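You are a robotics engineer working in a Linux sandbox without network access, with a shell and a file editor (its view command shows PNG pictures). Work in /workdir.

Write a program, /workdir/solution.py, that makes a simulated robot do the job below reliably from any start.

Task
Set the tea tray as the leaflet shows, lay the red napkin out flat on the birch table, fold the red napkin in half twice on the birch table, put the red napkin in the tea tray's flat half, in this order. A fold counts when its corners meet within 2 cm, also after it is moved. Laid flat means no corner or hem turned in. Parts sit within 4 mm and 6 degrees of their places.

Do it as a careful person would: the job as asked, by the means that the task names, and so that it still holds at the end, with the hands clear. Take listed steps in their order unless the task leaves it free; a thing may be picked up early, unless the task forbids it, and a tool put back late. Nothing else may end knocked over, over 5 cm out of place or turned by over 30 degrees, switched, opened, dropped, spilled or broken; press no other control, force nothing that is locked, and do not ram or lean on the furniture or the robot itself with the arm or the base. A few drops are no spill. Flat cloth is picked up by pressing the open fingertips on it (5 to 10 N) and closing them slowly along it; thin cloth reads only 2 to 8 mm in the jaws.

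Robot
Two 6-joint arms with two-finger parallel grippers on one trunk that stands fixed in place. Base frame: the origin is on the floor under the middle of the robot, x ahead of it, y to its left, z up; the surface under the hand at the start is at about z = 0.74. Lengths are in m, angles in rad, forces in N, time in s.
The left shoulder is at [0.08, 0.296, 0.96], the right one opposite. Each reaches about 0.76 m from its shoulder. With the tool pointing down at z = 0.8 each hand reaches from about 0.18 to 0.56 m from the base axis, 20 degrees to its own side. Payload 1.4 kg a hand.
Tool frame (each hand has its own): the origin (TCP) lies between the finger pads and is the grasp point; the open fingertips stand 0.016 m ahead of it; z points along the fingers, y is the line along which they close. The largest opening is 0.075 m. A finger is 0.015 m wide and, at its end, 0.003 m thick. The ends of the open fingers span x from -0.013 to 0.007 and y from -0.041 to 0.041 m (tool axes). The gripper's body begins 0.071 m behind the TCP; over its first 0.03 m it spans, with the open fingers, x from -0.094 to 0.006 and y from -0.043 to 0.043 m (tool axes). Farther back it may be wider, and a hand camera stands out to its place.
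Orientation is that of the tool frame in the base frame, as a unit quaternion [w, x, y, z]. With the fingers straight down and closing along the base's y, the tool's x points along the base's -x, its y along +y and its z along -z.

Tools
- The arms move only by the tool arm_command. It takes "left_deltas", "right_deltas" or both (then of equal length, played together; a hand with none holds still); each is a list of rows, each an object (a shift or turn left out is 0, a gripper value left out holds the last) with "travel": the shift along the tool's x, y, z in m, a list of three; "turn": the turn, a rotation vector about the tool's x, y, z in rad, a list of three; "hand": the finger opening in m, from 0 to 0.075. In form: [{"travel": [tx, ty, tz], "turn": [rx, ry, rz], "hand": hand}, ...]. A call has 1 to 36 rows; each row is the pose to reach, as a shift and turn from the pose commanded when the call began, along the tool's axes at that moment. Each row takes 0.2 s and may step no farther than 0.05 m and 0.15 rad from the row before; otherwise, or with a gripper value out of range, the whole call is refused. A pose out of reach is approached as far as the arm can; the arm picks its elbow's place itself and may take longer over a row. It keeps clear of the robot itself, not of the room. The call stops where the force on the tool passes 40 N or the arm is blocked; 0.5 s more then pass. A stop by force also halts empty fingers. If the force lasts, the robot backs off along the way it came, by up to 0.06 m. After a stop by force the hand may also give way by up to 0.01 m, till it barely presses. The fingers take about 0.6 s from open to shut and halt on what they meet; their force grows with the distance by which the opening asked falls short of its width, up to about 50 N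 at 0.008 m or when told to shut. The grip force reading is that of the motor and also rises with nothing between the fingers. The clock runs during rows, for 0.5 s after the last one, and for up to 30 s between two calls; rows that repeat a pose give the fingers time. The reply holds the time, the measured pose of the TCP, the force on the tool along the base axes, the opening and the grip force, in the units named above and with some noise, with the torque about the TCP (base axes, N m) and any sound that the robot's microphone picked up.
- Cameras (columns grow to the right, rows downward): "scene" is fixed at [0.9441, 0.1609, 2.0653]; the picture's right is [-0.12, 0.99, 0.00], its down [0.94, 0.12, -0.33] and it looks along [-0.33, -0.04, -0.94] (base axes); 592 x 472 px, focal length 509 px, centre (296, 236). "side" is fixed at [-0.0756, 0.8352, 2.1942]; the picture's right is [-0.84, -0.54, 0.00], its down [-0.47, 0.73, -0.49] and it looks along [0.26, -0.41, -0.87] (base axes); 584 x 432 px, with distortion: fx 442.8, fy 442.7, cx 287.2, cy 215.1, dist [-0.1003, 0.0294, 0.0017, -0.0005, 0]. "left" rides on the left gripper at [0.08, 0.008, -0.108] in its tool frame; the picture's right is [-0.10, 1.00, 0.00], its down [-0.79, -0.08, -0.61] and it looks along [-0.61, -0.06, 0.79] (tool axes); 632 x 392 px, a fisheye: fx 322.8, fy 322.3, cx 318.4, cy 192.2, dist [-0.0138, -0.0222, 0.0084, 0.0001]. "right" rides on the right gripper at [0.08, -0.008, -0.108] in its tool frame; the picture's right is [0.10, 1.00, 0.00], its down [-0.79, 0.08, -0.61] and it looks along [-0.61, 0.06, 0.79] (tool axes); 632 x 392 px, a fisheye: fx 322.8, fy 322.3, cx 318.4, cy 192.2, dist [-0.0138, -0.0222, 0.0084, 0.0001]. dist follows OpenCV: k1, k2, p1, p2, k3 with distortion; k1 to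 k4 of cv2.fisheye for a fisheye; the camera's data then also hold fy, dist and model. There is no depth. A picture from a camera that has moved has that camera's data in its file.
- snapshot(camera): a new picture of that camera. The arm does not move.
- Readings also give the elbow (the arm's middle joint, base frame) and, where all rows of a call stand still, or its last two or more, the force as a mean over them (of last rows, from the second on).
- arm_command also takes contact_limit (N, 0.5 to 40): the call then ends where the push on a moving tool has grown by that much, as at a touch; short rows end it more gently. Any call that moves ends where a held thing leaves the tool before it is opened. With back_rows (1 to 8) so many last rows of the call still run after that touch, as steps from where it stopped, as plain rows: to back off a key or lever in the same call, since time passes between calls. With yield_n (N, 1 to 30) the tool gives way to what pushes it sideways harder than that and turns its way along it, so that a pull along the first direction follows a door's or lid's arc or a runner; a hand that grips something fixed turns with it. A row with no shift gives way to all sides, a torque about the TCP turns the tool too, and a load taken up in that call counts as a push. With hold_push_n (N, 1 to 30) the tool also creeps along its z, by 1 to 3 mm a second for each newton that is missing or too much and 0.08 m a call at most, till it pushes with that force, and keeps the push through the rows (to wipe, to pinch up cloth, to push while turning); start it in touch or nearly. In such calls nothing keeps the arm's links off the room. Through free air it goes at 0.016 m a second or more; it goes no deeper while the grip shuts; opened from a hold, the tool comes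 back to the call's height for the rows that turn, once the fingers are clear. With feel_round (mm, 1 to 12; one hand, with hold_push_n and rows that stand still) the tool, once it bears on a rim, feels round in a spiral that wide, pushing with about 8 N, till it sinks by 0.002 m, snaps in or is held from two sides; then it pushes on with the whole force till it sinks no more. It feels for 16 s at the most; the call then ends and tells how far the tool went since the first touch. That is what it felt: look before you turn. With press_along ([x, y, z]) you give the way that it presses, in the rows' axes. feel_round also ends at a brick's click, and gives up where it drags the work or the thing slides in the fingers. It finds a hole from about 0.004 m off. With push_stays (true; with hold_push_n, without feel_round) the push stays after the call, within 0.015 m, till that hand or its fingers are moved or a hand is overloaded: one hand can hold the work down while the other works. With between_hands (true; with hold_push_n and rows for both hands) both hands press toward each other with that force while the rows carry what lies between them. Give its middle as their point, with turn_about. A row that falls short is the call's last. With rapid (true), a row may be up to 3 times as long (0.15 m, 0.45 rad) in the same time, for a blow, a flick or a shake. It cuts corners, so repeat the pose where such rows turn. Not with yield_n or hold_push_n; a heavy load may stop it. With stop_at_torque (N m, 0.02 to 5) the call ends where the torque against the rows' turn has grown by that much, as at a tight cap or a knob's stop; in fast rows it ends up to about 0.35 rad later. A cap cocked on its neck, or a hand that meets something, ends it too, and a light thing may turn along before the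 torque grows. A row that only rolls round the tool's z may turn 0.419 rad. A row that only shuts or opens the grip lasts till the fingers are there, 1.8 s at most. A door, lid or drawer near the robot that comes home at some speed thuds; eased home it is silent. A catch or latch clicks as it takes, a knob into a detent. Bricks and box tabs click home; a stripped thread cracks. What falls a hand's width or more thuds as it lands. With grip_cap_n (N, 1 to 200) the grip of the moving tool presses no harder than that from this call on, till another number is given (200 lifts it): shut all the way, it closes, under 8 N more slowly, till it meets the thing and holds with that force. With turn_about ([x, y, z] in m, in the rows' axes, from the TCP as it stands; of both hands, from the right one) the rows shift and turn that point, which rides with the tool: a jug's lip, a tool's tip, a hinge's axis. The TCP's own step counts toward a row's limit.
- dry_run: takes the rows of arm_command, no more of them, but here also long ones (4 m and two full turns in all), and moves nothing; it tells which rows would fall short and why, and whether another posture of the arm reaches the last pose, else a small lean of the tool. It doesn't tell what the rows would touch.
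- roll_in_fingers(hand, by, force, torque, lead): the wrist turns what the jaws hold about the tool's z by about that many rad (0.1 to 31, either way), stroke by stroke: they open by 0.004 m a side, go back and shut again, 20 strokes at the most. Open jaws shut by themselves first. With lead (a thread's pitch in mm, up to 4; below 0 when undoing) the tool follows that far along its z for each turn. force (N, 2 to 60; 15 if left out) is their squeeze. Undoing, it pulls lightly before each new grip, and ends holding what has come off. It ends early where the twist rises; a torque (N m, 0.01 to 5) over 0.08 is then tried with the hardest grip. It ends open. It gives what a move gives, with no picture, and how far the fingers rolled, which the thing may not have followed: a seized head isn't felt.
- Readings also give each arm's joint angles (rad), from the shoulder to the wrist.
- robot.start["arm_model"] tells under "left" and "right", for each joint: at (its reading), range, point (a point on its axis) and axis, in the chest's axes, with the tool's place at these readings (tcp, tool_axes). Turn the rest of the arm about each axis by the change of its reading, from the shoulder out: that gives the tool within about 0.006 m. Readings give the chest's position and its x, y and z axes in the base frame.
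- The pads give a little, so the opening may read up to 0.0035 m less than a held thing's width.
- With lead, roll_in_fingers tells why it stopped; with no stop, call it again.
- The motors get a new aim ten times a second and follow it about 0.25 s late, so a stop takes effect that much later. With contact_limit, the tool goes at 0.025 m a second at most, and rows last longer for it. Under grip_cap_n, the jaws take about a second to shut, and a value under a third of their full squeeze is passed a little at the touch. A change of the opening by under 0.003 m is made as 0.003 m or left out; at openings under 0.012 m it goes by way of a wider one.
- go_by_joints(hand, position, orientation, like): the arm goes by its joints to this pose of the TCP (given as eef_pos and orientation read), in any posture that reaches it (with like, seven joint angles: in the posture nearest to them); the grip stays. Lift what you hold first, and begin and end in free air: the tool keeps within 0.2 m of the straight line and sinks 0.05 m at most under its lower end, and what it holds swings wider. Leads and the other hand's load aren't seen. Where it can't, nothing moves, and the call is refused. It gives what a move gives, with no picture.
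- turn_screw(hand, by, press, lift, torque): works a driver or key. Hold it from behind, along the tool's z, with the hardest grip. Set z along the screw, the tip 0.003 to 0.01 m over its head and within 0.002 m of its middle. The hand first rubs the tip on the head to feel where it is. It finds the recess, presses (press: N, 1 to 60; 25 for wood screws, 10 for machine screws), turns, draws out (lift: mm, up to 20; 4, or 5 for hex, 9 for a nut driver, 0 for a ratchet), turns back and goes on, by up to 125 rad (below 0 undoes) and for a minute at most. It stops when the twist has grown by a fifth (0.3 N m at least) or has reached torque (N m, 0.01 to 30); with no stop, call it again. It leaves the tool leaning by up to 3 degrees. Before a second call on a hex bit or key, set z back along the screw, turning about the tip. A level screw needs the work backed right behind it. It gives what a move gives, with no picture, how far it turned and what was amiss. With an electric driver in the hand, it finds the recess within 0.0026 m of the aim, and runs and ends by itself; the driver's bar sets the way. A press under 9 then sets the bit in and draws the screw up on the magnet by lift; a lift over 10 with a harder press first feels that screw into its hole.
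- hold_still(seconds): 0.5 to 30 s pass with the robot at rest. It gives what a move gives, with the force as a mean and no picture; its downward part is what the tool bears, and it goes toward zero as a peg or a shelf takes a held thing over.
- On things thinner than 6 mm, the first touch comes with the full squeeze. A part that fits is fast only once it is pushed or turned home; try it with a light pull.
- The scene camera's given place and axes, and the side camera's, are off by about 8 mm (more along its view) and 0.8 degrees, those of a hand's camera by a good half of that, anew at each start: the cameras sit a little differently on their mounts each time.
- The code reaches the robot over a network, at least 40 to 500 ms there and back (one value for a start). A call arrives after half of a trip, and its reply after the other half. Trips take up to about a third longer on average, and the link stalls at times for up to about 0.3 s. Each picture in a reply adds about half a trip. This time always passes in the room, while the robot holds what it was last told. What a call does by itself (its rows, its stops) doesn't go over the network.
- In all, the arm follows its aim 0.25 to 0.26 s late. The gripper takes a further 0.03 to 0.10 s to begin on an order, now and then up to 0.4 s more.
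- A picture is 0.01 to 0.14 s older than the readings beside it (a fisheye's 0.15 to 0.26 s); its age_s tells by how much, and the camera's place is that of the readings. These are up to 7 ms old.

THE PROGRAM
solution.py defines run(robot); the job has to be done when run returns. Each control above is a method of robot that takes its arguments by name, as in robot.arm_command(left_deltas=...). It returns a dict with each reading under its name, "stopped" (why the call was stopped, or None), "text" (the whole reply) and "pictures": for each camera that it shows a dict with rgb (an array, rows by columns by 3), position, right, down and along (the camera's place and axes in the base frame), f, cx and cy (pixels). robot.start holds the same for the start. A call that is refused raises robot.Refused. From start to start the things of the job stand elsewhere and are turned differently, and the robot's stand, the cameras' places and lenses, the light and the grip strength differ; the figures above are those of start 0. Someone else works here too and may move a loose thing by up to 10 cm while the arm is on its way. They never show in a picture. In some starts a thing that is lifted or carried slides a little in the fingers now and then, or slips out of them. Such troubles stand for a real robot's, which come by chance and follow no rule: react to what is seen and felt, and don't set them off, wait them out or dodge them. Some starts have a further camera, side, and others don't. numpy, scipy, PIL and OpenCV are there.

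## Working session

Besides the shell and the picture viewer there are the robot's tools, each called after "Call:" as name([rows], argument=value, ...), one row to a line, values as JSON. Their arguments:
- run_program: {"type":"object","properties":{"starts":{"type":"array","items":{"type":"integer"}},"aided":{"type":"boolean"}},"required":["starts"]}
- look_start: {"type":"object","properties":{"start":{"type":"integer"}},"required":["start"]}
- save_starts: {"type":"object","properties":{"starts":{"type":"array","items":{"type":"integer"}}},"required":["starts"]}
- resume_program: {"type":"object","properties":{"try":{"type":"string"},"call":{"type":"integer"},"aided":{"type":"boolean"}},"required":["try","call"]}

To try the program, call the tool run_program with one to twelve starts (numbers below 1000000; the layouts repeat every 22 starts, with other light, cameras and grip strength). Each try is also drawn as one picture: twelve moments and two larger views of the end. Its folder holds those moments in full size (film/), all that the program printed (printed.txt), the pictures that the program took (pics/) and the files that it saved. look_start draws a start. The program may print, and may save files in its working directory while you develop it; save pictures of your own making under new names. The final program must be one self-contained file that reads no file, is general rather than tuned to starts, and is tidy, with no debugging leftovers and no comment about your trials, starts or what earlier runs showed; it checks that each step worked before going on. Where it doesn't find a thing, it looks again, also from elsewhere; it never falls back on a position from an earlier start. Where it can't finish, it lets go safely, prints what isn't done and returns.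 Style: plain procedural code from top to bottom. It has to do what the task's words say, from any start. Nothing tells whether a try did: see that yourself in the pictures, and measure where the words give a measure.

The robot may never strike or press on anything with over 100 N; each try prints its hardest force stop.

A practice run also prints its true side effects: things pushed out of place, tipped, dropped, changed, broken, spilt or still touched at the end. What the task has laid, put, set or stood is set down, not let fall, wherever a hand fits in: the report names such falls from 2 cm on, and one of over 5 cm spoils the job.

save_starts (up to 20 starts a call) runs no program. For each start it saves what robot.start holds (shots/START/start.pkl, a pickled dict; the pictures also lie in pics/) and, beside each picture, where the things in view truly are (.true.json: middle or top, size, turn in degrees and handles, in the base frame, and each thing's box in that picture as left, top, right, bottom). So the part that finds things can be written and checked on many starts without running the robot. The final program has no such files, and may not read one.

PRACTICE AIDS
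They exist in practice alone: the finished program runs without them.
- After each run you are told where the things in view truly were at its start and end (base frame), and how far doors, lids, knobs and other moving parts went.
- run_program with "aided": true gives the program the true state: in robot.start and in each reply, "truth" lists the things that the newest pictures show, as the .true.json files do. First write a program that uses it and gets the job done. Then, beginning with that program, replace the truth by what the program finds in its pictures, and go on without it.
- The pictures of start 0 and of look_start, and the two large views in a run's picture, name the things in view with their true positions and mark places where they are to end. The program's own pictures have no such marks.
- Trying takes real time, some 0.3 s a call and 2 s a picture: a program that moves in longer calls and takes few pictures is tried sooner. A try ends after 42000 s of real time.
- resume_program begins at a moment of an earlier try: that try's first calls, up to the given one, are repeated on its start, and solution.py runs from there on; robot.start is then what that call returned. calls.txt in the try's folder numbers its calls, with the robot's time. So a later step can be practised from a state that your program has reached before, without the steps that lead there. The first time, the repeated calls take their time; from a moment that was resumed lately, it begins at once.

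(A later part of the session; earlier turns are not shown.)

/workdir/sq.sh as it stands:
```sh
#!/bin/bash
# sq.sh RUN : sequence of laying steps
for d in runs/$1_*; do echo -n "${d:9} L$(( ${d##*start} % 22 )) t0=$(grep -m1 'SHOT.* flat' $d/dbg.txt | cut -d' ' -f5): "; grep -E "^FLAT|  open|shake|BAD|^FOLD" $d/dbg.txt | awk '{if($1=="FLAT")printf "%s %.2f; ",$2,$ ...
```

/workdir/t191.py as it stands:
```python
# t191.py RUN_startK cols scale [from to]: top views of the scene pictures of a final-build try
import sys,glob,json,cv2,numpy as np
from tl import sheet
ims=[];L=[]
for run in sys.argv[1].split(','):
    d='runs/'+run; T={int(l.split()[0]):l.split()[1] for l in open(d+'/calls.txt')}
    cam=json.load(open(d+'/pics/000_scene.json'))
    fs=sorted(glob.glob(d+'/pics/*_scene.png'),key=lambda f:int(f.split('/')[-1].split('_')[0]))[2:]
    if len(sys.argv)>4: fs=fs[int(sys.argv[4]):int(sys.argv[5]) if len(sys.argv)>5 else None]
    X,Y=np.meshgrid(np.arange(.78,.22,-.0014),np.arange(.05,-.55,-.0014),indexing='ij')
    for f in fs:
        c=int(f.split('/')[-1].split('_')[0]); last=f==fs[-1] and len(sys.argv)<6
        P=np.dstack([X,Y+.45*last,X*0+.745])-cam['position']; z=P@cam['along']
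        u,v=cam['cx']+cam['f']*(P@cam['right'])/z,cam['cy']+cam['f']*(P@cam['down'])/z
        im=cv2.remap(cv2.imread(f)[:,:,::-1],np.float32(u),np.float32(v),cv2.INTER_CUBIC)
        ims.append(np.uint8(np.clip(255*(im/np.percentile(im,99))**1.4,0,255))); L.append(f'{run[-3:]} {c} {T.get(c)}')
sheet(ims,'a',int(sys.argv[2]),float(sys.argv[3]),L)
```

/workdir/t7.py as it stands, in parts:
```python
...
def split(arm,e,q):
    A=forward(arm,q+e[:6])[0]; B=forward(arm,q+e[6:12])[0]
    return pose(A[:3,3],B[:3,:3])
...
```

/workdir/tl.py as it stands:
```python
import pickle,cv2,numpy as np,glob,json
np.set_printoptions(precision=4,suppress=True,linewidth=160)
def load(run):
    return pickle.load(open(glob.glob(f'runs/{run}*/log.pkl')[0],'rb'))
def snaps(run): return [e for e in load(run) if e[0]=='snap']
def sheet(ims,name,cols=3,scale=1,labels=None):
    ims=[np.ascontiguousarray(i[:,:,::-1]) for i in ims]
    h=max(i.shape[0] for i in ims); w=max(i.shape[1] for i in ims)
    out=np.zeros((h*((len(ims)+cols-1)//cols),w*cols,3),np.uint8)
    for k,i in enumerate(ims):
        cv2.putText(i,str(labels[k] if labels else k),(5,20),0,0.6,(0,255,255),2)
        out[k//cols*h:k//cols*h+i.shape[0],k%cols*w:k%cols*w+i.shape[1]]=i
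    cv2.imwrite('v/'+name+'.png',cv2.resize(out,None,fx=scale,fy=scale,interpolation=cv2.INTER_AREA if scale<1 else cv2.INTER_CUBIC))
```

View /workdir/v/a.png

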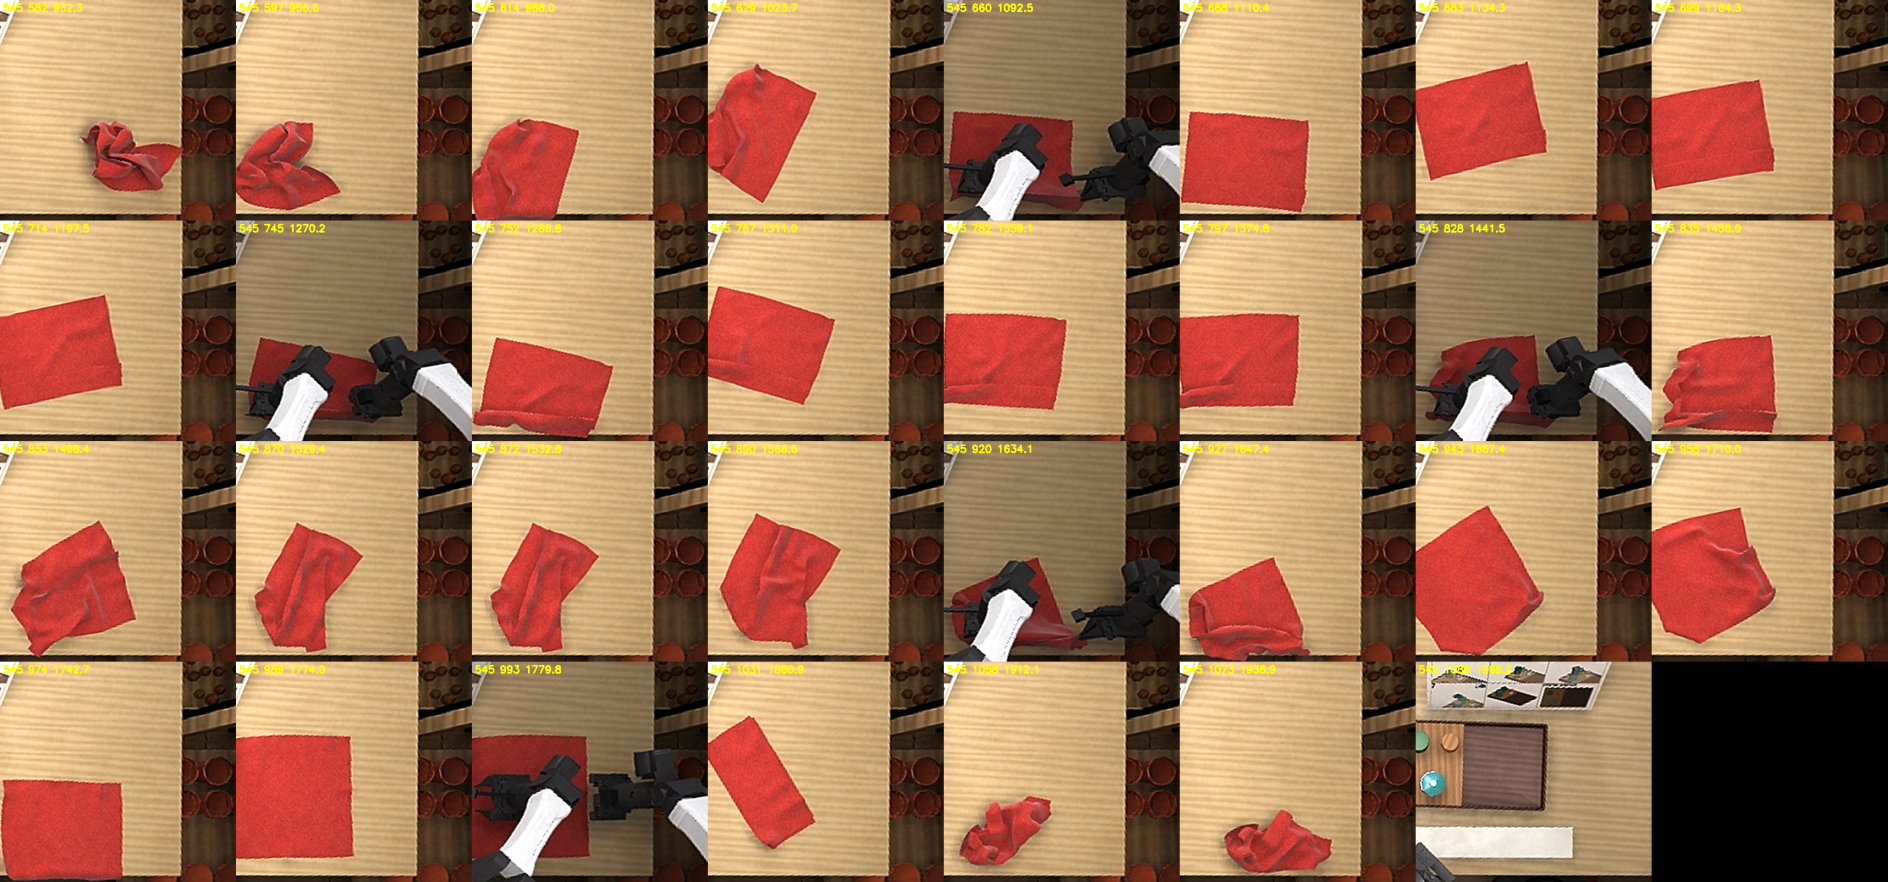

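```bash
cd /workdir && sed -n 1,156p src/g_lay.py | grep -v "#DBG"; sed -i 's/np.arange(.05,-.55,-.0014)/np.arange(.15,-.45,-.0014)/; s/Y+.45\*last/Y+.4*last/' t191.py; python3 t191.py 150_start545 4 1.05 4 12
```

```text
# ---------------------------------------------------------------- laying the napkin flat

MIDDLE = -0.295                            # the napkin is worked on this far from the table's middle line
PATIENCE = 1600                            # after so many seconds of work on the napkin, laying it flat is given up
LAYING = [(0.1, 0, 0.05), (0.4, 0.115, 0.16), (0.7, 0.23, 0.23), (1, 0.355, 0.255), (1, 0.275, 0.18), (1, 0.195, 0.1),
          (1, 0.12, 0.06), (1, 0.057, 0.048), (1, 0, 0)]


def table_spot(w, ahead, aside):
    """A spot given by its distance from the table's near edge and from its middle line."""
    return apply(on_table(w["places"]["table"]), (ahead - TABLE[0], aside, 0))[:2]


def table_coords(w, spots):
    """The distances of spots from the table's near edge and from its middle line."""
    return turned(np.asarray(spots) - w["places"]["table"][:2], -w["places"]["table"][2]) + (TABLE[0], 0)


def rim_of(middle, angle, halves):
    """Points round a rectangle."""
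    points = grid((1, 0.25), (1, 0.25))
    return middle + turned(points[np.abs(points).max(1) == 1] * halves, angle)


def free_room(w, spots):
    """How far some spots keep from the tray, the drying board and the leaflet; and from the table's edges."""
    tray, board, table = (turned(spots - w["places"][name][:2], -w["places"][name][2])
                          for name in ("tray", "board", "table"))
    things = [np.max(np.abs(tray) - TRAY, -1), np.max(np.abs(board) - BOARD, -1), np.max((0, -0.18) - table, -1)]
    return np.min(things), np.min(np.array(TABLE) - np.abs(table))


def crease_spots(middle, across, reach):
    """The hands' spots on a line: the left hand's to the left, as seen along the direction `across`."""
    return {hand: middle + side * reach * toward(across + np.pi / 2) for hand, side in zip(HANDS, (1, -1))}


def taking_mark(w, spots, closing):
    """How well the hands can pinch the cloth at their spots, closing in a direction."""
    askew = {hand: (hand in spots) * (8 * wrapped(TURNS, np.pi) ** 2 + SLIDING) for hand in HANDS}
    which, _, marks = stances(w, spots, {hand: closing for hand in spots}, askew)
    return np.max(np.where(marks > 0, marks, -np.inf) - np.add.outer(*(askew[hand][which[hand]] for hand in HANDS)) / 2)


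def tipped(trail, angle):
    """The rotation vector that tilts fingers which point down toward a direction."""
    return angle * np.cross(np.r_[toward(trail), 0], UP)


def plan_lay(w, spots, closings):
    """The best way to hang the napkin up by a spot for each hand, on two opposite hems, and to draw it over the table
    toward the near edge: a mark and the routes."""
    ahead = w["places"]["table"][2]
    turn = wrapped(ahead - bearing(spots[0] - spots[1]) + np.pi / 2)
    choices = [(-3 * abs(aside) - 0.3 * abs(tip_over),
                crease_spots(table_spot(w, -0.012, MIDDLE + aside), ahead, SIDE / 2 - 0.015),
                {hand: ahead for hand in HANDS}, turn, toward(ahead), tipped(ahead, tip_over), LAYING)
               for aside, tip_over in grid((0.02, 0.02), (30 * DEG, 15 * DEG))]
    return plan_carry(w, dict(zip(HANDS, spots)), dict(zip(HANDS, closings)), choices, (4, 4, 1, 0.5), 0.032)


def lay_by_hem(w, red, routes):
    """Hang the napkin up and draw it down onto the table; and if enough of it lies there to hold the rest, on over the
    near edge, so that the end beyond the fingers falls open. False if it couldn't be taken."""
    if not take_cloth(w, red, routes, 7):
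        return False
    along = unit(routes["left"][-1][:3, 3] - routes["right"][-1][:3, 3])
    slack = {hand: route[:1] + [shifted(step, -0.02 * side * along) for step in route[1:-1]]
             for (hand, route), side in zip(sorted(routes.items()), (1, -1))}
    held = carry(w, slack, 0.15, 0.014)
    rows = map_axes(w)[0] > table_spot(w, 0.13, MIDDLE)[0]
    lying = np.sum(red_map(w, take(w, w["fixed"][0]))[rows] > 0) * CELL ** 2 / SIDE
    share = np.clip((lying - 0.06) / 0.03, 0.15, 1) if held else 0.15
    ends = {hand: shifted(route[-1],
                          (aim(w, hand) - route[-2])[:3, 3] + (1 - share) * (route[-2] - route[-1])[:3, 3] * (1, 1, 0))
            for hand, route in routes.items()}
    move_hands(w, {hand: [between(aim(w, hand), shifted(end, 0.025 * UP), 0.8), end] for hand, end in ends.items()},
               0.08, rest=2)
    withdraw(w, HANDS, 0.03)
    return True


def full_square(outline):
    """The corners that the napkin would have if all of its outline that isn't turned in stayed where it is."""
    def corners_of(x):
        return x[:2] + np.array([(0, 0), (1, 0), (1, 1), (0, 1)]) @ toward(x[2:]) * SIDE

    def misfit(x):
        gaps = beyond(corners_of(x), outline) / 0.003
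        return np.r_[np.where(gaps > 0, gaps / 2, np.tanh(gaps / 2)), (x[3] - x[2] - np.pi / 2) / DEG / 2]

    corners = four_corners(outline)
    starts = [np.r_[corner, angle, angle + np.pi / 2] for corner, side in zip(corners, bearing(sides_of(corners)))
              for angle in (side, side - 8 * DEG)]
    return corners_of(min((least_squares(misfit, start, max_nfev=30) for start in starts),
                          key=lambda found: found.cost).x)


def is_flat(outline, curled=False):
    """Whether an outline is that of the whole napkin: four full, straight hems that end in sharp corners, or in
    `curled` ones, which stand up a little and so look blunt."""
    corners = four_corners(outline)
    sharp = corner_marks(outline)[0][(tips_of(outline)[:, None] + np.arange(-4, 5)) % len(outline)].max(1)
    return (max(cdist(corners, outline).min(1).max(), np.abs(beyond(corners, outline)).max()) < 0.0135 + 0.002 * curled
            and (curled or sharp.min() > 0.16) and np.linalg.norm(sides_of(corners), axis=1).min() > SIDE - 0.011)


def side_is_flat(outline, facing):
    """Whether the side of an outline that faces a direction is full and straight, with square corners."""
    corners = four_corners(outline)
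    corners = np.roll(corners, -np.argmax((corners + sides_of(corners) / 2) @ toward(facing)), 0)
    sides, points = sides_of(corners), outline[beyond(corners[:2], outline) < 0.08]
    return (np.linalg.norm(sides[0]) > SIDE - 0.016 and cdist(corners[:2], outline).min(1).max() < 0.018
            and np.abs(beyond(corners, points)).max() < 0.016
            and np.abs(unit(sides[[1, 3]]) @ unit(sides[0])).max() < 0.2)


def near_side(w, outline):
    """The left and the right end of the side that is nearest to the robot."""
    points = full_square(outline) if area_of(outline) > 0.75 * SIDE ** 2 else outline
    ahead, aside = table_coords(w, points).T
    return np.array([points[np.argmax(side * aside - 1.2 * ahead)] for side in (1, -1)])


def spread(w, red, outline):
    """Draw a heap out by the near corner on its roomier side."""
    marks, inward = corner_marks(outline)
    ahead, aside = table_coords(w, outline).T
    side = np.sign(MIDDLE - aside.mean())
    corner = max(likely_corners(outline), key=lambda index: marks[index] + 8 * (side * aside[index] - ahead[index]))
    path = [outline[corner] + 0.028 * toward(inward[corner]), table_spot(w, 0.075, MIDDLE - 0.025 + 0.17 * side)]
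    slide(w, red, [{hand: path} for hand in HANDS])


def push_over_edge(w, red, outline, depth, back):
    """With a hand near each side, `depth` behind the near hem, stretch the napkin and slide that hem over the table's
    edge, where what is turned under falls open. With `back`, draw it up again."""
    ends, options = near_side(w, outline), []
    along = unit(ends[0] - ends[1])
    behind, aside = cross(outline - ends.mean(0), along), (outline - ends.mean(0)) @ along
    for depth in depth - np.array([0, 0.02, 0.04]):
        gaps = np.abs(behind - min(depth, 0.7 * behind.max()))
        sides = aside[gaps < gaps.min() + 0.004]
        sides = np.array([sides.max() - 0.04, sides.min() + 0.04])
        stretch = np.clip(0.12 - (sides[0] - sides[1]) / 2, 0.005, 0.03)
        options.append({hand: [ends.mean(0) + side * along + depth * turned(along, -np.pi / 2)]
                        + [table_spot(w, ahead, MIDDLE + side + sign * stretch)
                           for ahead in [0.03] + back * [depth + 0.04]]
                        for hand, side, sign in zip(HANDS, sides, (1, -1))})
    return slide(w, red, options)
```

View /workdir/v/a.png

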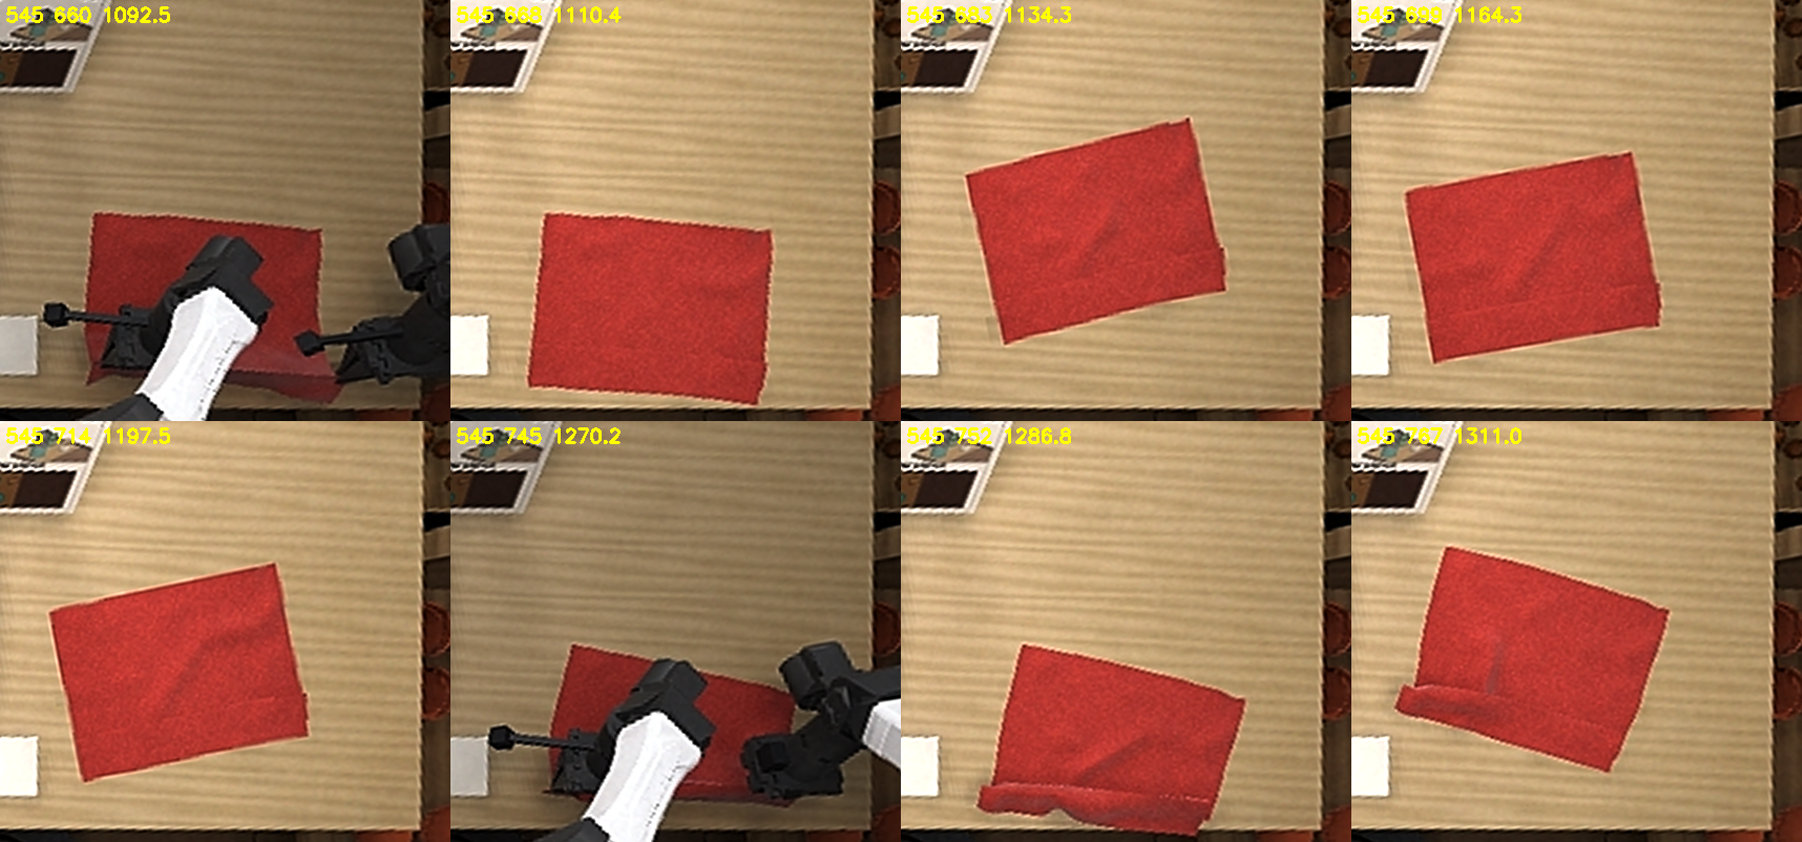

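```bash
cd /workdir && sed -n 640,669p runs/150_start545/calls.txt | cut -c1-150 | tr '\n' ';'; echo; grep -v "s arm_command$\|s snapshot$\|s hold_still$" runs/150_start545/calls.txt | tail -12 | cut -c1-200; for r in 141 142 145 146 148; do ./sq.sh $r 2>&1 | grep -E "dip \.[5-8]" | cut -c1-260; done; sed -n '/^def withdraw/,/^def /p;/^def holding/,/^def /p;/^def has_cloth/,/^def /p;/^def slide/,/^def /p' src/f_hands.py | grep -v "#DBG"; python3 t191.py 150_start539 6 .7
```

```text
640 1045.3 s arm_command;641 1053.0 s arm_command;642 1054.2 s arm_command;643 1056.2 s arm_command;644 1057.5 s hold_still;645 1058.8 s hold_still;646 1060.1 s hold_still;647 1065.2 s arm_command;648 1065.4 s snapshot;649 1069.9 s arm_command;650 1071.2 s hold_still;651 1072.5 s hold_still;652 1072.8 s snapshot;653 1075.6 s arm_command;654 1076.9 s hold_still;655 1078.2 s hold_still;656 1080.0 s arm_command;657 1088.0 s arm_command;658 1089.2 s arm_command;659 1091.2 s arm_command;660 1092.5 s hold_still;661 1094.0 s hold_still;662 1099.1 s arm_command;663 1099.4 s snapshot;664 1106.4 s arm_command;665 1107.7 s hold_still;666 1109.0 s hold_still;667 1109.3 s snapshot;668 1110.4 s snapshot;669 1113.2 s arm_command;
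start397 L1 t0=718:  .34; spread .41; comb .57; draw .69; draw .71; lay .66; dip .96; draw .99; stroke .99; push .86; dip .77; draw 1.00; draw 1.00; lay .70; dip 1.02; draw 1.00; push .85; dip .70; draw 1.02; draw 1.00; push .86; dip .64; draw 1.00; draw 1.00;
start403 L7 t0=845:  .29; spread .47; comb .54; draw .64; lay .66; dip .95; draw .94; push .91; dip .70; draw .99; draw .98;  .96; draw .97; FOLD1; BAD first; shake .82;  .29; spread .29; comb .29; draw .29; spread .29; comb .29; miss .29; spread .33; comb .32
start425 L7 t0=669:  .30; spread .42; comb .56; draw .60; lay .68; dip .98; draw .99; push .94; dip 1.00; draw .98; push 1.01; dip .83; draw .99; draw .99; lay .71; dip .98; draw .98; push .94; dip .92; draw .99; draw .99; push 1.02; dip .84; draw .98; 
start483 L21 t0=612:  .34; spread .74; comb .86; lay .78; dip .87; push .73; dip 1.00; draw .98; FOLD1; FOLD2; FOLD2; FOLD2; BAD second; shake 1.0;  .21; spread .28; comb .27; lay .50; 
start503 L19 t0=583:  .33; spread .42; comb .56; lay .69; dip .83; dip .85; push .97; dip .94; push .85; dip 1.01; draw 1.00; FOLD1; FOLD2; 
start507 L1 t0=759:  .34; spread .41; comb .59; draw .77; miss .77; comb .76; lay .65; dip .89; push .86; dip .90; push .84; dip .95; draw .99; FOLD1; FOLD2; 
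start513 L7 t0=719:  .29; spread .51; comb .72; draw .74; lay .57; dip .87; draw .99;  .91; push .78; dip .99; FOLD1; BAD first; shake .71;  .23; spread .26; comb .24; 
def has_cloth(w, hand):
    return 0.0009 < opening(w, hand) < 0.02


def cloth_shift(w, view, red, spot):
def withdraw(w, hands, width=0.02):
    """Open the fingers a little and draw them back from the cloth."""
    play(w, {hand: [aim(w, hand)] * 2 for hand in hands}, {hand: max(width, opening(w, hand)) for hand in hands})
    routes = {}
    for hand in hands:
        ways = unit(np.linspace(-aim(w, hand)[:3, 2], UP + (0.4, 0, 0), 6))
        frames = near_poses(aim(w, hand), 0.05 * ways)
        routes[hand] = [frames[np.argmax(np.minimum(pose_marks(w, hand, frames), 0.5) - 0.02 * np.arange(6))]]
    move_hands(w, routes, speed=0.06)
    settle(w, hands)


def let_down(w, hands):
def slide(w, red, options, closings=None):
    """Press fingertips on the cloth and slide it along the table. Of the `options`, each a list of spots per hand,
    an early one that is well within reach is taken. With `closings` the fingers are open. True if it was done."""
    plans = [plan_slide(w, paths, closings) for paths in options]
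    mark, routes = plans[np.argmax([plan[0] - 0.03 * rank for rank, plan in enumerate(plans)])]
    width = OPEN if closings else STROKE
    targets = mark > -np.inf and hover(w, {hand: route[0] for hand, route in routes.items()}, red, width)
    if not targets or not move_hands(w, {hand: [shifted(targets[hand], 0.006 * UP)] for hand in routes}, 0.04):
        return False
    for hand, route in routes.items():
        lagging = route[:-1] + [shifted(route[-1], 0.01 * unit(route[-1][:3, 3] - route[-2][:3, 3]))]
        routes[hand] = [shifted(step, (aim(w, hand) - route[0])[:3, 3]) for step in lagging]
    length = sum(max(apart(*route[leg:leg + 2])[0] for route in routes.values()) for leg in range(len(lagging) - 1))
    paths = rows_along(routes, max(0.04, length / 5))
    done = play(w, {hand: routes[hand][:1] * 7 + path[:29] for hand, path in paths.items()},
                hold_push_n=4 if closings else 3)
    withdraw(w, list(routes), width)
    return done


def span(w, where):
def holding(w, hands):
    return all(has_cloth(w, hand) for hand in hands)


def carry(w, routes, speed, lag=0):
```

View /workdir/v/a.png

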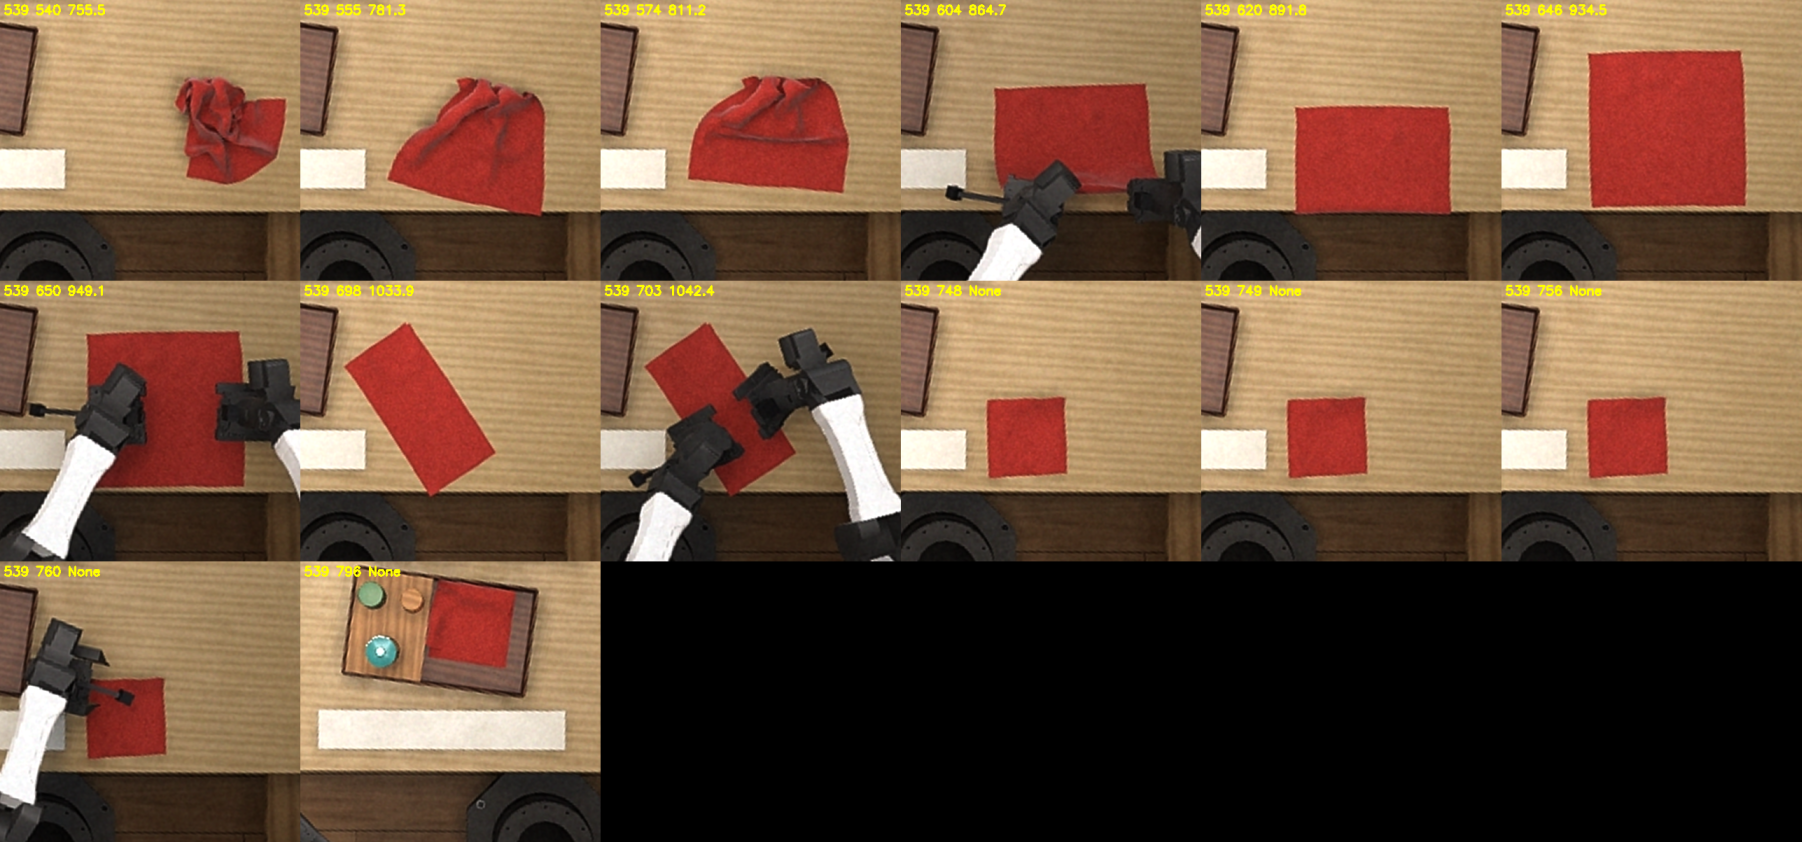

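```bash
cd /workdir && ls runs/150_start539/pics | grep png | sort -n | tail -14 | tr '\n' ' '; tail -62 runs/150_start539/calls.txt | sed 's/ s arm_command/a/;s/ s snapshot/S/;s/ s hold_still/h/' | tr '\n' ';'; python3 - <<'E'
import cv2,numpy as np,glob,json
from tl import sheet
d='runs/150_start539/pics/'
fs=sorted(glob.glob(d+'*.png'),key=lambda f:int(f.split('/')[-1].split('_')[0]))
cam=json.load(open(d+'000_scene.json')); ims=[];L=[]
def top(fl,x,y):
    X,Y=np.meshgrid(x+np.arange(.12,-.12,-.0005)[:480],y+np.arange(.12,-.12,-.0005)[:480],indexing='ij')
    P=np.dstack([X,Y,X*0+.745])-cam['position']; z=P@cam['along']
    u,v=cam['cx']+cam['f']*(P@cam['right'])/z,cam['cy']+cam['f']*(P@cam['down'])/z
    im=np.mean([cv2.remap(cv2.imread(d+f)[:,:,::-1],np.float32(u),np.float32(v),cv2.INTER_CUBIC) for f in fl],0)
    return np.uint8(np.clip(255*(im/np.percentile(im,99))**1.4,0,255))
ims=[top(['748_scene.png','749_scene.png','756_scene.png'],.465,-.1),top(['796_scene.png'],.63,.21)]
f=[f for f in fs if 'left' in f][-1]; im=cv2.imread(f)[:,:,::-1]; ims.append(cv2.resize(im,(774,480)))
cv2.imwrite('v/a.png',np.hstack(ims)[:,:,::-1])
E
```

```text
650_scene.png 651_left.png 652_right.png 698_scene.png 703_scene.png 704_left.png 705_right.png 748_scene.png 749_scene.png 753_left.png 756_scene.png 760_scene.png 761_left.png 796_scene.png 681 994.7a;682 999.6a;683 1005.2a;684 1006.6a;685 1007.5a;686 1008.8a;687 1010.2a;688 1011.5a;689 1012.5a;690 1014.4a;691 1015.5h;692 1016.6h;693 1022.5a;694 1028.6a;695 1028.7S;696 1028.9S;697 1032.8a;698 1033.9h;699 1035.0h;700 1035.1S;701 1040.9a;702 1042.3a;703 1042.4S;704 1047.5a;705 1048.6h;706 1049.7h;707 1049.8S;708 1050.0S;709 1052.4a;710 1053.5h;711 1054.7h;712 1056.2a;713 1057.3h;714 1058.4h;715 1060.5a;716 1061.7a;717 1063.0a;718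 1064.0a;719 1065.1a;720 1070.7a;721 1072.0a;722 1073.0a;723 1078.6a;724 1084.4a;725 1085.2a;726 1086.4a;727 1092.1a;728 1096.8a;729 1098.0a;730 1099.8a;731 1101.0h;732 1105.2a;733 1106.7a;734 1108.1a;735 1109.6a;736 1110.6a;737 1112.1a;738 1113.5a;739 1114.4a;740 1116.2a;741 1117.9a;742 1118.0S;
```

View /workdir/v/a.png

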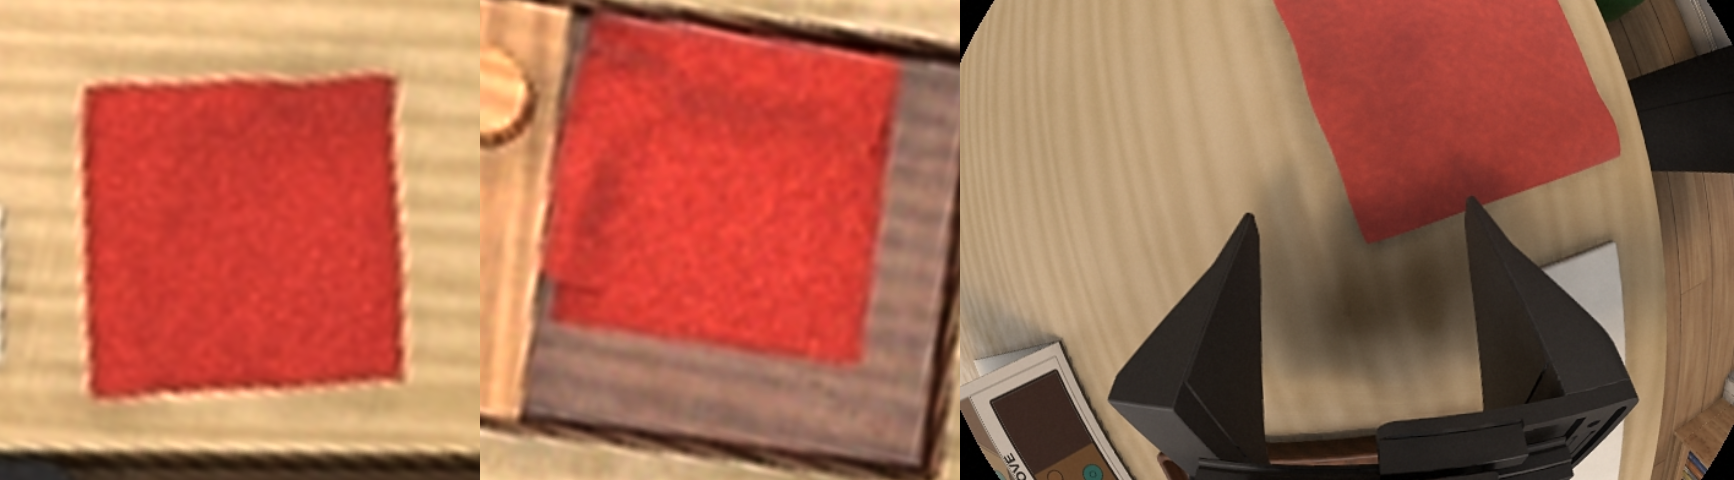

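```bash
cd /workdir && sed -n '/^def press/,/^def withdraw/p' src/f_hands.py | grep -v "#DBG"; sed -n '/^def take_cloth/,/^def /p' src/f_hands.py | grep -v "#DBG"; for s in 537 538 540 541 542 543 544 546 547 548; do echo -n "$s: "; tail -45 runs/150_start$s/calls.txt | head -34 | awk '{printf "%.0f%s ", $2-p, substr($4,1,1)=="a"?"":substr($4,1,1); p=$2}' | cut -d' ' -f2-; done
```

```text
def pressing(w, hand, frame, force):
    """The pose to ask for so that fingertips that touch the table in a pose press straight down on it."""
    arm = w["arms"][hand]
    q = solve_joints(arm, frame)
    heights = np.array([tip_of(forward(arm, q + step)[0])[2] for step in 1e-4 * np.eye(7, 6)])
    bent = forward(arm, q - force * (heights[:6] - heights[6]) / 1e-4 / STIFFNESS)[0]
    return shifted(bent @ inverse(forward(arm, q)[0]) @ frame, -GIVE * force * UP)


def press(w, targets, force):
    """Press fingertips on the cloth, from just over it, both alike. Returns the poses in which they touch it."""
    touching, aims = dict(targets), dict(targets)
    for push in np.multiply(force, (0.5, 0.8, 1.1)):
        move_hands(w, {hand: [pressing(w, hand, frame, push)] for hand, frame in aims.items()}, 0.03, rest=2)
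        for hand, frame in touching.items():
            now, tip = hand_pose(w, hand), tip_of(aims[hand])
            off = tip_of(now) - tip_of(frame)
            rise, levelling = (off[2] + GIVE * push) * UP, rot(0.7 * now[2, 1] * np.cross(UP, now[:3, 1]))
            touching[hand] = shifted(frame, rise)
            aims[hand] = pose(tip + rise - off * (0.7, 0.7, 0), levelling) @ shifted(aims[hand], -tip)
    return touching


def pinch(w, targets, force, eased=False):
    """Press open fingertips on the cloth and close them slowly along it. If `eased`, they shut only once they are off
    the table, so that no second pleat springs up beside them. Returns each hand's pressing pose and opening."""
    touching = press(w, targets, force)
    pressed = {hand: (aim(w, hand), opening(w, hand)) for hand in targets}
    lifted = {hand: [shifted(frame, (0.003 + 0.001 * eased) * UP)] for hand, frame in touching.items()}
    widths = [{hand: share * width for hand, (_, width) in pressed.items()}
              for share in np.r_[np.linspace(1, 0, 8)[1:], 0]]
    while len(widths) > 3 * eased:
        play(w, {hand: [frame] for hand, (frame, _) in pressed.items()}, widths.pop(0), grip_cap_n=200)
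    move_hands(w, lifted, 0.05, rest=2 * eased)
    for grips in widths:
        play(w, lifted, grips)
    return pressed


def unpinch(w, pressed):
    """Let pleats go by opening the fingers while they press on them, which spreads them out again."""
    pressed = {hand: pressed[hand] for hand in pressed if has_cloth(w, hand)}
    if pressed:
        shares = np.r_[0, np.linspace(0, 1, 8)]
        move_hands(w, {hand: [frame] for hand, (frame, _) in pressed.items()}, 0.03)
        play(w, {hand: [frame] * len(shares) for hand, (frame, _) in pressed.items()},
             {hand: shares * width for hand, (_, width) in pressed.items()})
        move_hands(w, {hand: [shifted(hand_pose(w, hand), 0.008 * UP)] for hand in pressed}, 0.05)


def withdraw(w, hands, width=0.02):
def take_cloth(w, red, routes, force, width=PINCH, smooth=False, eased=False):
    """Pinch the cloth where the routes begin. True if each hand holds it; else it is left lying."""
    targets = hover(w, {hand: route[0] for hand, route in routes.items()}, red, width, smooth)
    if targets is None:
        return False
    pressed = pinch(w, targets, force, eased)
    if holding(w, routes):
        return True
    unpinch(w, pressed)
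    withdraw(w, list(routes))
    return False


def slide(w, red, options, closings=None):
537: 0s 4 1h 1h 0s 5 1h 1h 0s 4 1 0s 5 1h 1h 0s 1s 3 1h 2h 1h 2 1h 1h 2 2 1 1 1 1 1 2 1 
538: 6 0s 0s 3 1h 1h 0s 4 1h 1h 0s 4 1 0s 4 1h 1h 0s 0s 3 1h 1h 2 1h 1h 2 1 1 1 1 1 2 1 
540: 6 0s 0s 4 1h 1h 0s 4 1h 1h 0s 4 1 0s 5 1h 1h 0s 0s 3 1h 2 1h 1h 2 2 1 1 1 1 1 2 1 
541: 6 0s 0s 4 1h 1h 0s 4 1h 1h 0s 4 1 0s 6 1h 0s 0s 3 1h 1h 2 1h 1h 2 1 1 1 1 2 1 1 2 
542: 6 0s 0s 3 1h 1h 0s 4 1h 1h 0s 4 1 0s 4 1h 1h 0s 0s 3 1h 1h 1 1h 1h 2 1 1 1 1 1 1 1 
543: 0s 0s 4 1h 1h 0s 4 1h 1h 0s 4 1 0s 5 1h 1h 0s 0s 3 1h 1h 2 1h 1h 2 1 1 1 1 1 1 1 2 
544: 0s 0s 3 1h 1h 0s 4 1h 1h 0s 4 1 0s 5 1h 1h 0s 0s 3 1h 1h 2 1h 1h 2 1 1 1 1 1 1 1 1 
546: 0s 3 1h 1h 0s 4 1h 1h 1h 0s 4 1 0s 5 1h 1h 0s 0s 3 1h 1h 2 1h 1h 2 1 1 1 1 1 1 1 1 
547: 6 0s 0s 3 1h 1h 0s 4 1h 1h 0s 4 1 0s 4 1h 1h 0s 0s 3 1h 1h 1 1h 1h 2 1 1 1 1 1 1 1 
548: 6 0s 0s 4 1h 1h 0s 4 1h 1h 0s 4 1 0s 6 1h 0s 0s 3 1h 1h 2 1h 1h 2 1 1 1 1 1 2 1 2 
```

```bash
cd /workdir && timeout 400 python3 t176.py 2>&1 | cut -c1-170 | tail -64; head -5 t176.py
```

```text
0.0026 116 343 4 14 10 0.1 {l: [(-118, 20), (-120, 21)]} -0.6,0.6,-3.3, -0.4
0.0026 141 405 12 14 2 0.33 {l: [(48, 10), (44, 36)]} -0.6,1.1,1.1, 0.1
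0.0026 142 408 7 6 -1 0.31 {l: [(42, 10), (43, 37)]} -1.1,0.7,-1., 0.5
0.0026 144 443 9 26 17 0.33 {l: [(-139, 10), (-121, 30)]} -0.6,0.9,-2., -0.5
0.0026 149 530 14 15 1 0.31 {l: [(54, 10), (47, 37)]} -1.7,0.6,0.4, 0.5
0.0027 112 243 21 17 -4 0.66 {l: [(42, 30), (45, 33)]} -0.5,0.2,-4.8, 0.1
0.0027 114 295 15 17 2 0.36 {l: [(41, 10), (45, 33)]} -0.8,1.,-2.4, 0.4
0.0027 116 330 13 14 1 0.29 {l: [(48, 10), (48, 42)]} -1.1,1.3,0.6, 0.5
0.0027 143 425 14 21 7 -0.06 {l: [(-75, 30), (-122, 39)]} -0.7,-0.6,-7.2, -0.5
0.0027 149 534 5 8 3 0.03 {l: [(68, 10), (60, 32)]} -1.7,-0.1,-1.2, 0.4
0.0028 114 292 30 21 -9 0.29 {l: [(41, 10), (44, 42)]} -1.3,1.3,-0.3, 0.9
0.0028 116 335 8 8 0 -0.12 {l: [(32, 30), (14, 39)]} -1.7,1.7,-1.8, 0.6
0.0028 142 409 18 21 3 -0.0 {l: [(28, 20), (30, 46)]} -0.7,0.7,-4.4, 0.3
0.0028 146 480 25 21 -4 0.33 {l: [(-136, 10), (-120, 30)]} -1.2,0.6,-0.2, -0.4
0.0028 149 531 15 15 0 0.31 {l: [(48, 10), (45, 37)]} -1.5,1.6,-0.5, 0.7
0.0029 114 291 11 8 -3 0.0 {l: [(45, 30), (45, 42)]} -0.6,1.5,-2.4, 0.2
0.0029 116 331 5 7 2 0.08 {l: [(29, 20), (30, 40)]} -1.4,1.3,-0., 0.5
0.0029 146 482 12 11 -1 0.28 {l: [(43, 10), (43, 41)]} 0.1,0.1,-3.3, 0.1
0.003 123 347 8 7 -1 0.31 {l: [(46, 10), (44, 37)]} -1.6,1.,-0.4, 0.4
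0.003 123 350 12 10 -2 0.18 {l: [(39, 10), (43, 42)]} -1.,1.5,-2.8, 0.4
0.003 141 399 19 18 -1 0.33 {l: [(-135, 10), (-121, 30)]} -0.8,0.1,-0.7, -0.2
0.003 141 401 8 14 6 -0.01 {l: [(80, 20), (61, 31)]} -2.7,1.4,-8.8, 0.8
0.003 145 462 16 15 -1 0.31 {l: [(47, 10), (49, 37)]} -1.2,1.4,1., 0.7
0.0031 112 245 17 21 4 0.8 {l: [(-152, 10), (-121, 30)]} 0.6,0.,0.9, -0.1
0.0031 114 289 14 14 0 0.33 {l: [(-138, 0), (-121, 30)]} 0.2,1.4,-0.9, -0.3
0.0031 115 314 11 11 0 0.01 {l: [(68, 20), (61, 31)]} -1.1,-0.5,-2.7, -0.4
0.0031 144 447 27 23 -4 -0.56 {l: [(78, 30), (55, 46)]} -0.3,0.1,-4.7, 0.2
0.0031 145 464 10 8 -2 0.33 {l: [(47, 10), (47, 36)]} -1.,1.,-0.4, 0.3
0.0031 145 471 15 14 -1 0.33 {l: [(47, 10), (45, 36)]} -1.5,1.4,-0.4, 0.4
0.0032 112 242 21 17 -4 0.73 {l: [(35, 10), (48, 42)]} -0.9,1.,0.1, 0.3
0.0032 112 244 23 14 -9 0.77 {l: [(40, 10), (47, 42)]} -1.3,0.7,-1.6, 0.4
0.0032 113 251 21 17 -4 0.36 {l: [(40, 10), (45, 33)]} -1.7,2.3,-0.4, 0.6
0.0032 114 300 18 12 -6 0.29 {l: [(38, 10), (46, 42)]} -0.8,0.9,-2., 0.3
0.0032 146 490 23 21 -2 -0.06 {l: [(36, 30), (28, 42)]} -2.2,1.7,-3.3, 0.6
0.0032 148 507 8 9 1 0.03 {l: [(76, 20), (61, 26)]} -3.1,0.5,-5.2, 0.8
0.0032 149 536 7 7 0 -0.2 {l: [(64, 20), (60, 38)]} -4.,1.3,-2.9, 1.1
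0.0033 149 529 9 12 3 -0.29 {l: [(75, 20), (77, 27)]} -3.3,-0.1,-1.5, 0.3
0.0034 112 246 53 56 3 0.58 {l: [(-147, 10), (-119, 31)]} 2.7,-0.4,0.8, 0.3
0.0034 113 247 10 10 0 0.22 {l: [(-137, 10), (-118, 31)]} -1.,0.7,-0.7, -0.4
0.0034 113 262 14 9 -5 0.31 {l: [(-139, 10), (-122, 30)]} -0.7,2.,1.6, -0.2
0.0034 123 351 11 7 -4 0.17 {l: [(42, 10), (46, 37)]} -0.5,1.,-0.8, 0.2
0.0034 141 400 7 13 6 -0.07 {l: [(16, 30), (15, 48)]} 2.,-0.7,-3.6, -0.3
0.0034 141 406 11 8 -3 0.31 {l: [(46, 10), (45, 37)]} -1.8,1.1,0.7, 0.5
0.0034 142 412 12 8 -4 0.29 {l: [(45, 10), (43, 42)]} -0.3,0.1,-0.8, 0.2
0.0034 142 429 15 15 0 -0.29 {l: [(18, 30), (7, 40)]} 1.3,-2.,-0.8, -0.5
0.0035 112 252 27 19 -8 0.77 {l: [(30, 10), (45, 42)]} -0.3,-0.3,-0.5, -0.1
0.0035 149 517 11 20 9 -0.95 {l: [(-151, 20), (-110, 29)]} -0.3,1.1,1.7, -0.1
0.0036 112 258 13 5 -8 0.64 {l: [(43, 10), (60, 35)]} -1.6,0.1,-0.1, 0.1
0.0036 113 260 15 19 4 0.33 {l: [(-141, 10), (-120, 30)]} -1.8,1.5,2., -0.8
0.0036 123 345 17 13 -4 0.17 {l: [(44, 10), (46, 37)]} -0.7,0.6,0.7, 0.4
0.0036 141 398 24 21 -3 0.33 {l: [(48, 10), (47, 36)]} -1.5,0.9,0.9, 0.5
0.0036 144 460 22 17 -5 0.28 {l: [(47, 10), (43, 41)]} -2.7,2.3,-1.7, 0.8
0.0038 112 250 10 17 7 0.78 {l: [(-137, 0), (-120, 21)]} -0.4,-0.,-1.4, -0.3
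0.0038 112 254 13 7 -6 0.77 {l: [(37, 10), (43, 42)]} 0.7,-0.3,-1.8, -0.2
0.0038 148 497 13 24 11 -0.51 {l: [(26, 30), (29, 42)]} 0.5,0.2,-1.4, 0.1
0.0039 113 259 7 5 -2 0.29 {l: [(39, 10), (43, 42)]} -2.3,1.5,1., 0.5
0.0039 113 277 13 19 6 0.33 {l: [(-142, 10), (-119, 16)]} 0.8,0.4,-0.2, 0.1
0.0039 114 287 10 20 10 0.08 {l: [(29, 20), (31, 40)]} 2.,-1.9,-1.8, -0.3
0.0039 116 333 10 12 2 0.33 {l: [(-132, 10), (-121, 30)]} -0.8,0.9,0.3, -0.4
0.0039 123 341 13 12 -1 -0.41 {l: [(17, 30), (7, 40)]} 1.1,-1.9,0., -0.6
0.0042 113 257 16 9 -7 0.29 {l: [(37, 10), (46, 42)]} 0.2,1.,-0., 0.0
0.0043 148 501 10 18 8 0.31 {l: [(51, 10), (43, 37)]} -0.1,0.3,0.4, 0.2
0.0046 114 298 7 9 2 0.33 {l: [(-144, 10), (-122, 30)]} -1.6,1.6,-2.5, -0.7
0.0119 149 533 23 22 -1 -0.82 {l: [(-153, 20), (-119, 26)]} 1.3,0.7,2.3, -0.2
import glob,re,sys
R=[]
for d in sorted(glob.glob('runs/11[2-6]*')+glob.glob('runs/123*')+glob.glob('runs/1[4-9]*')):
    try: L=list(open(d+'/dbg.txt'))
    except: continue
```

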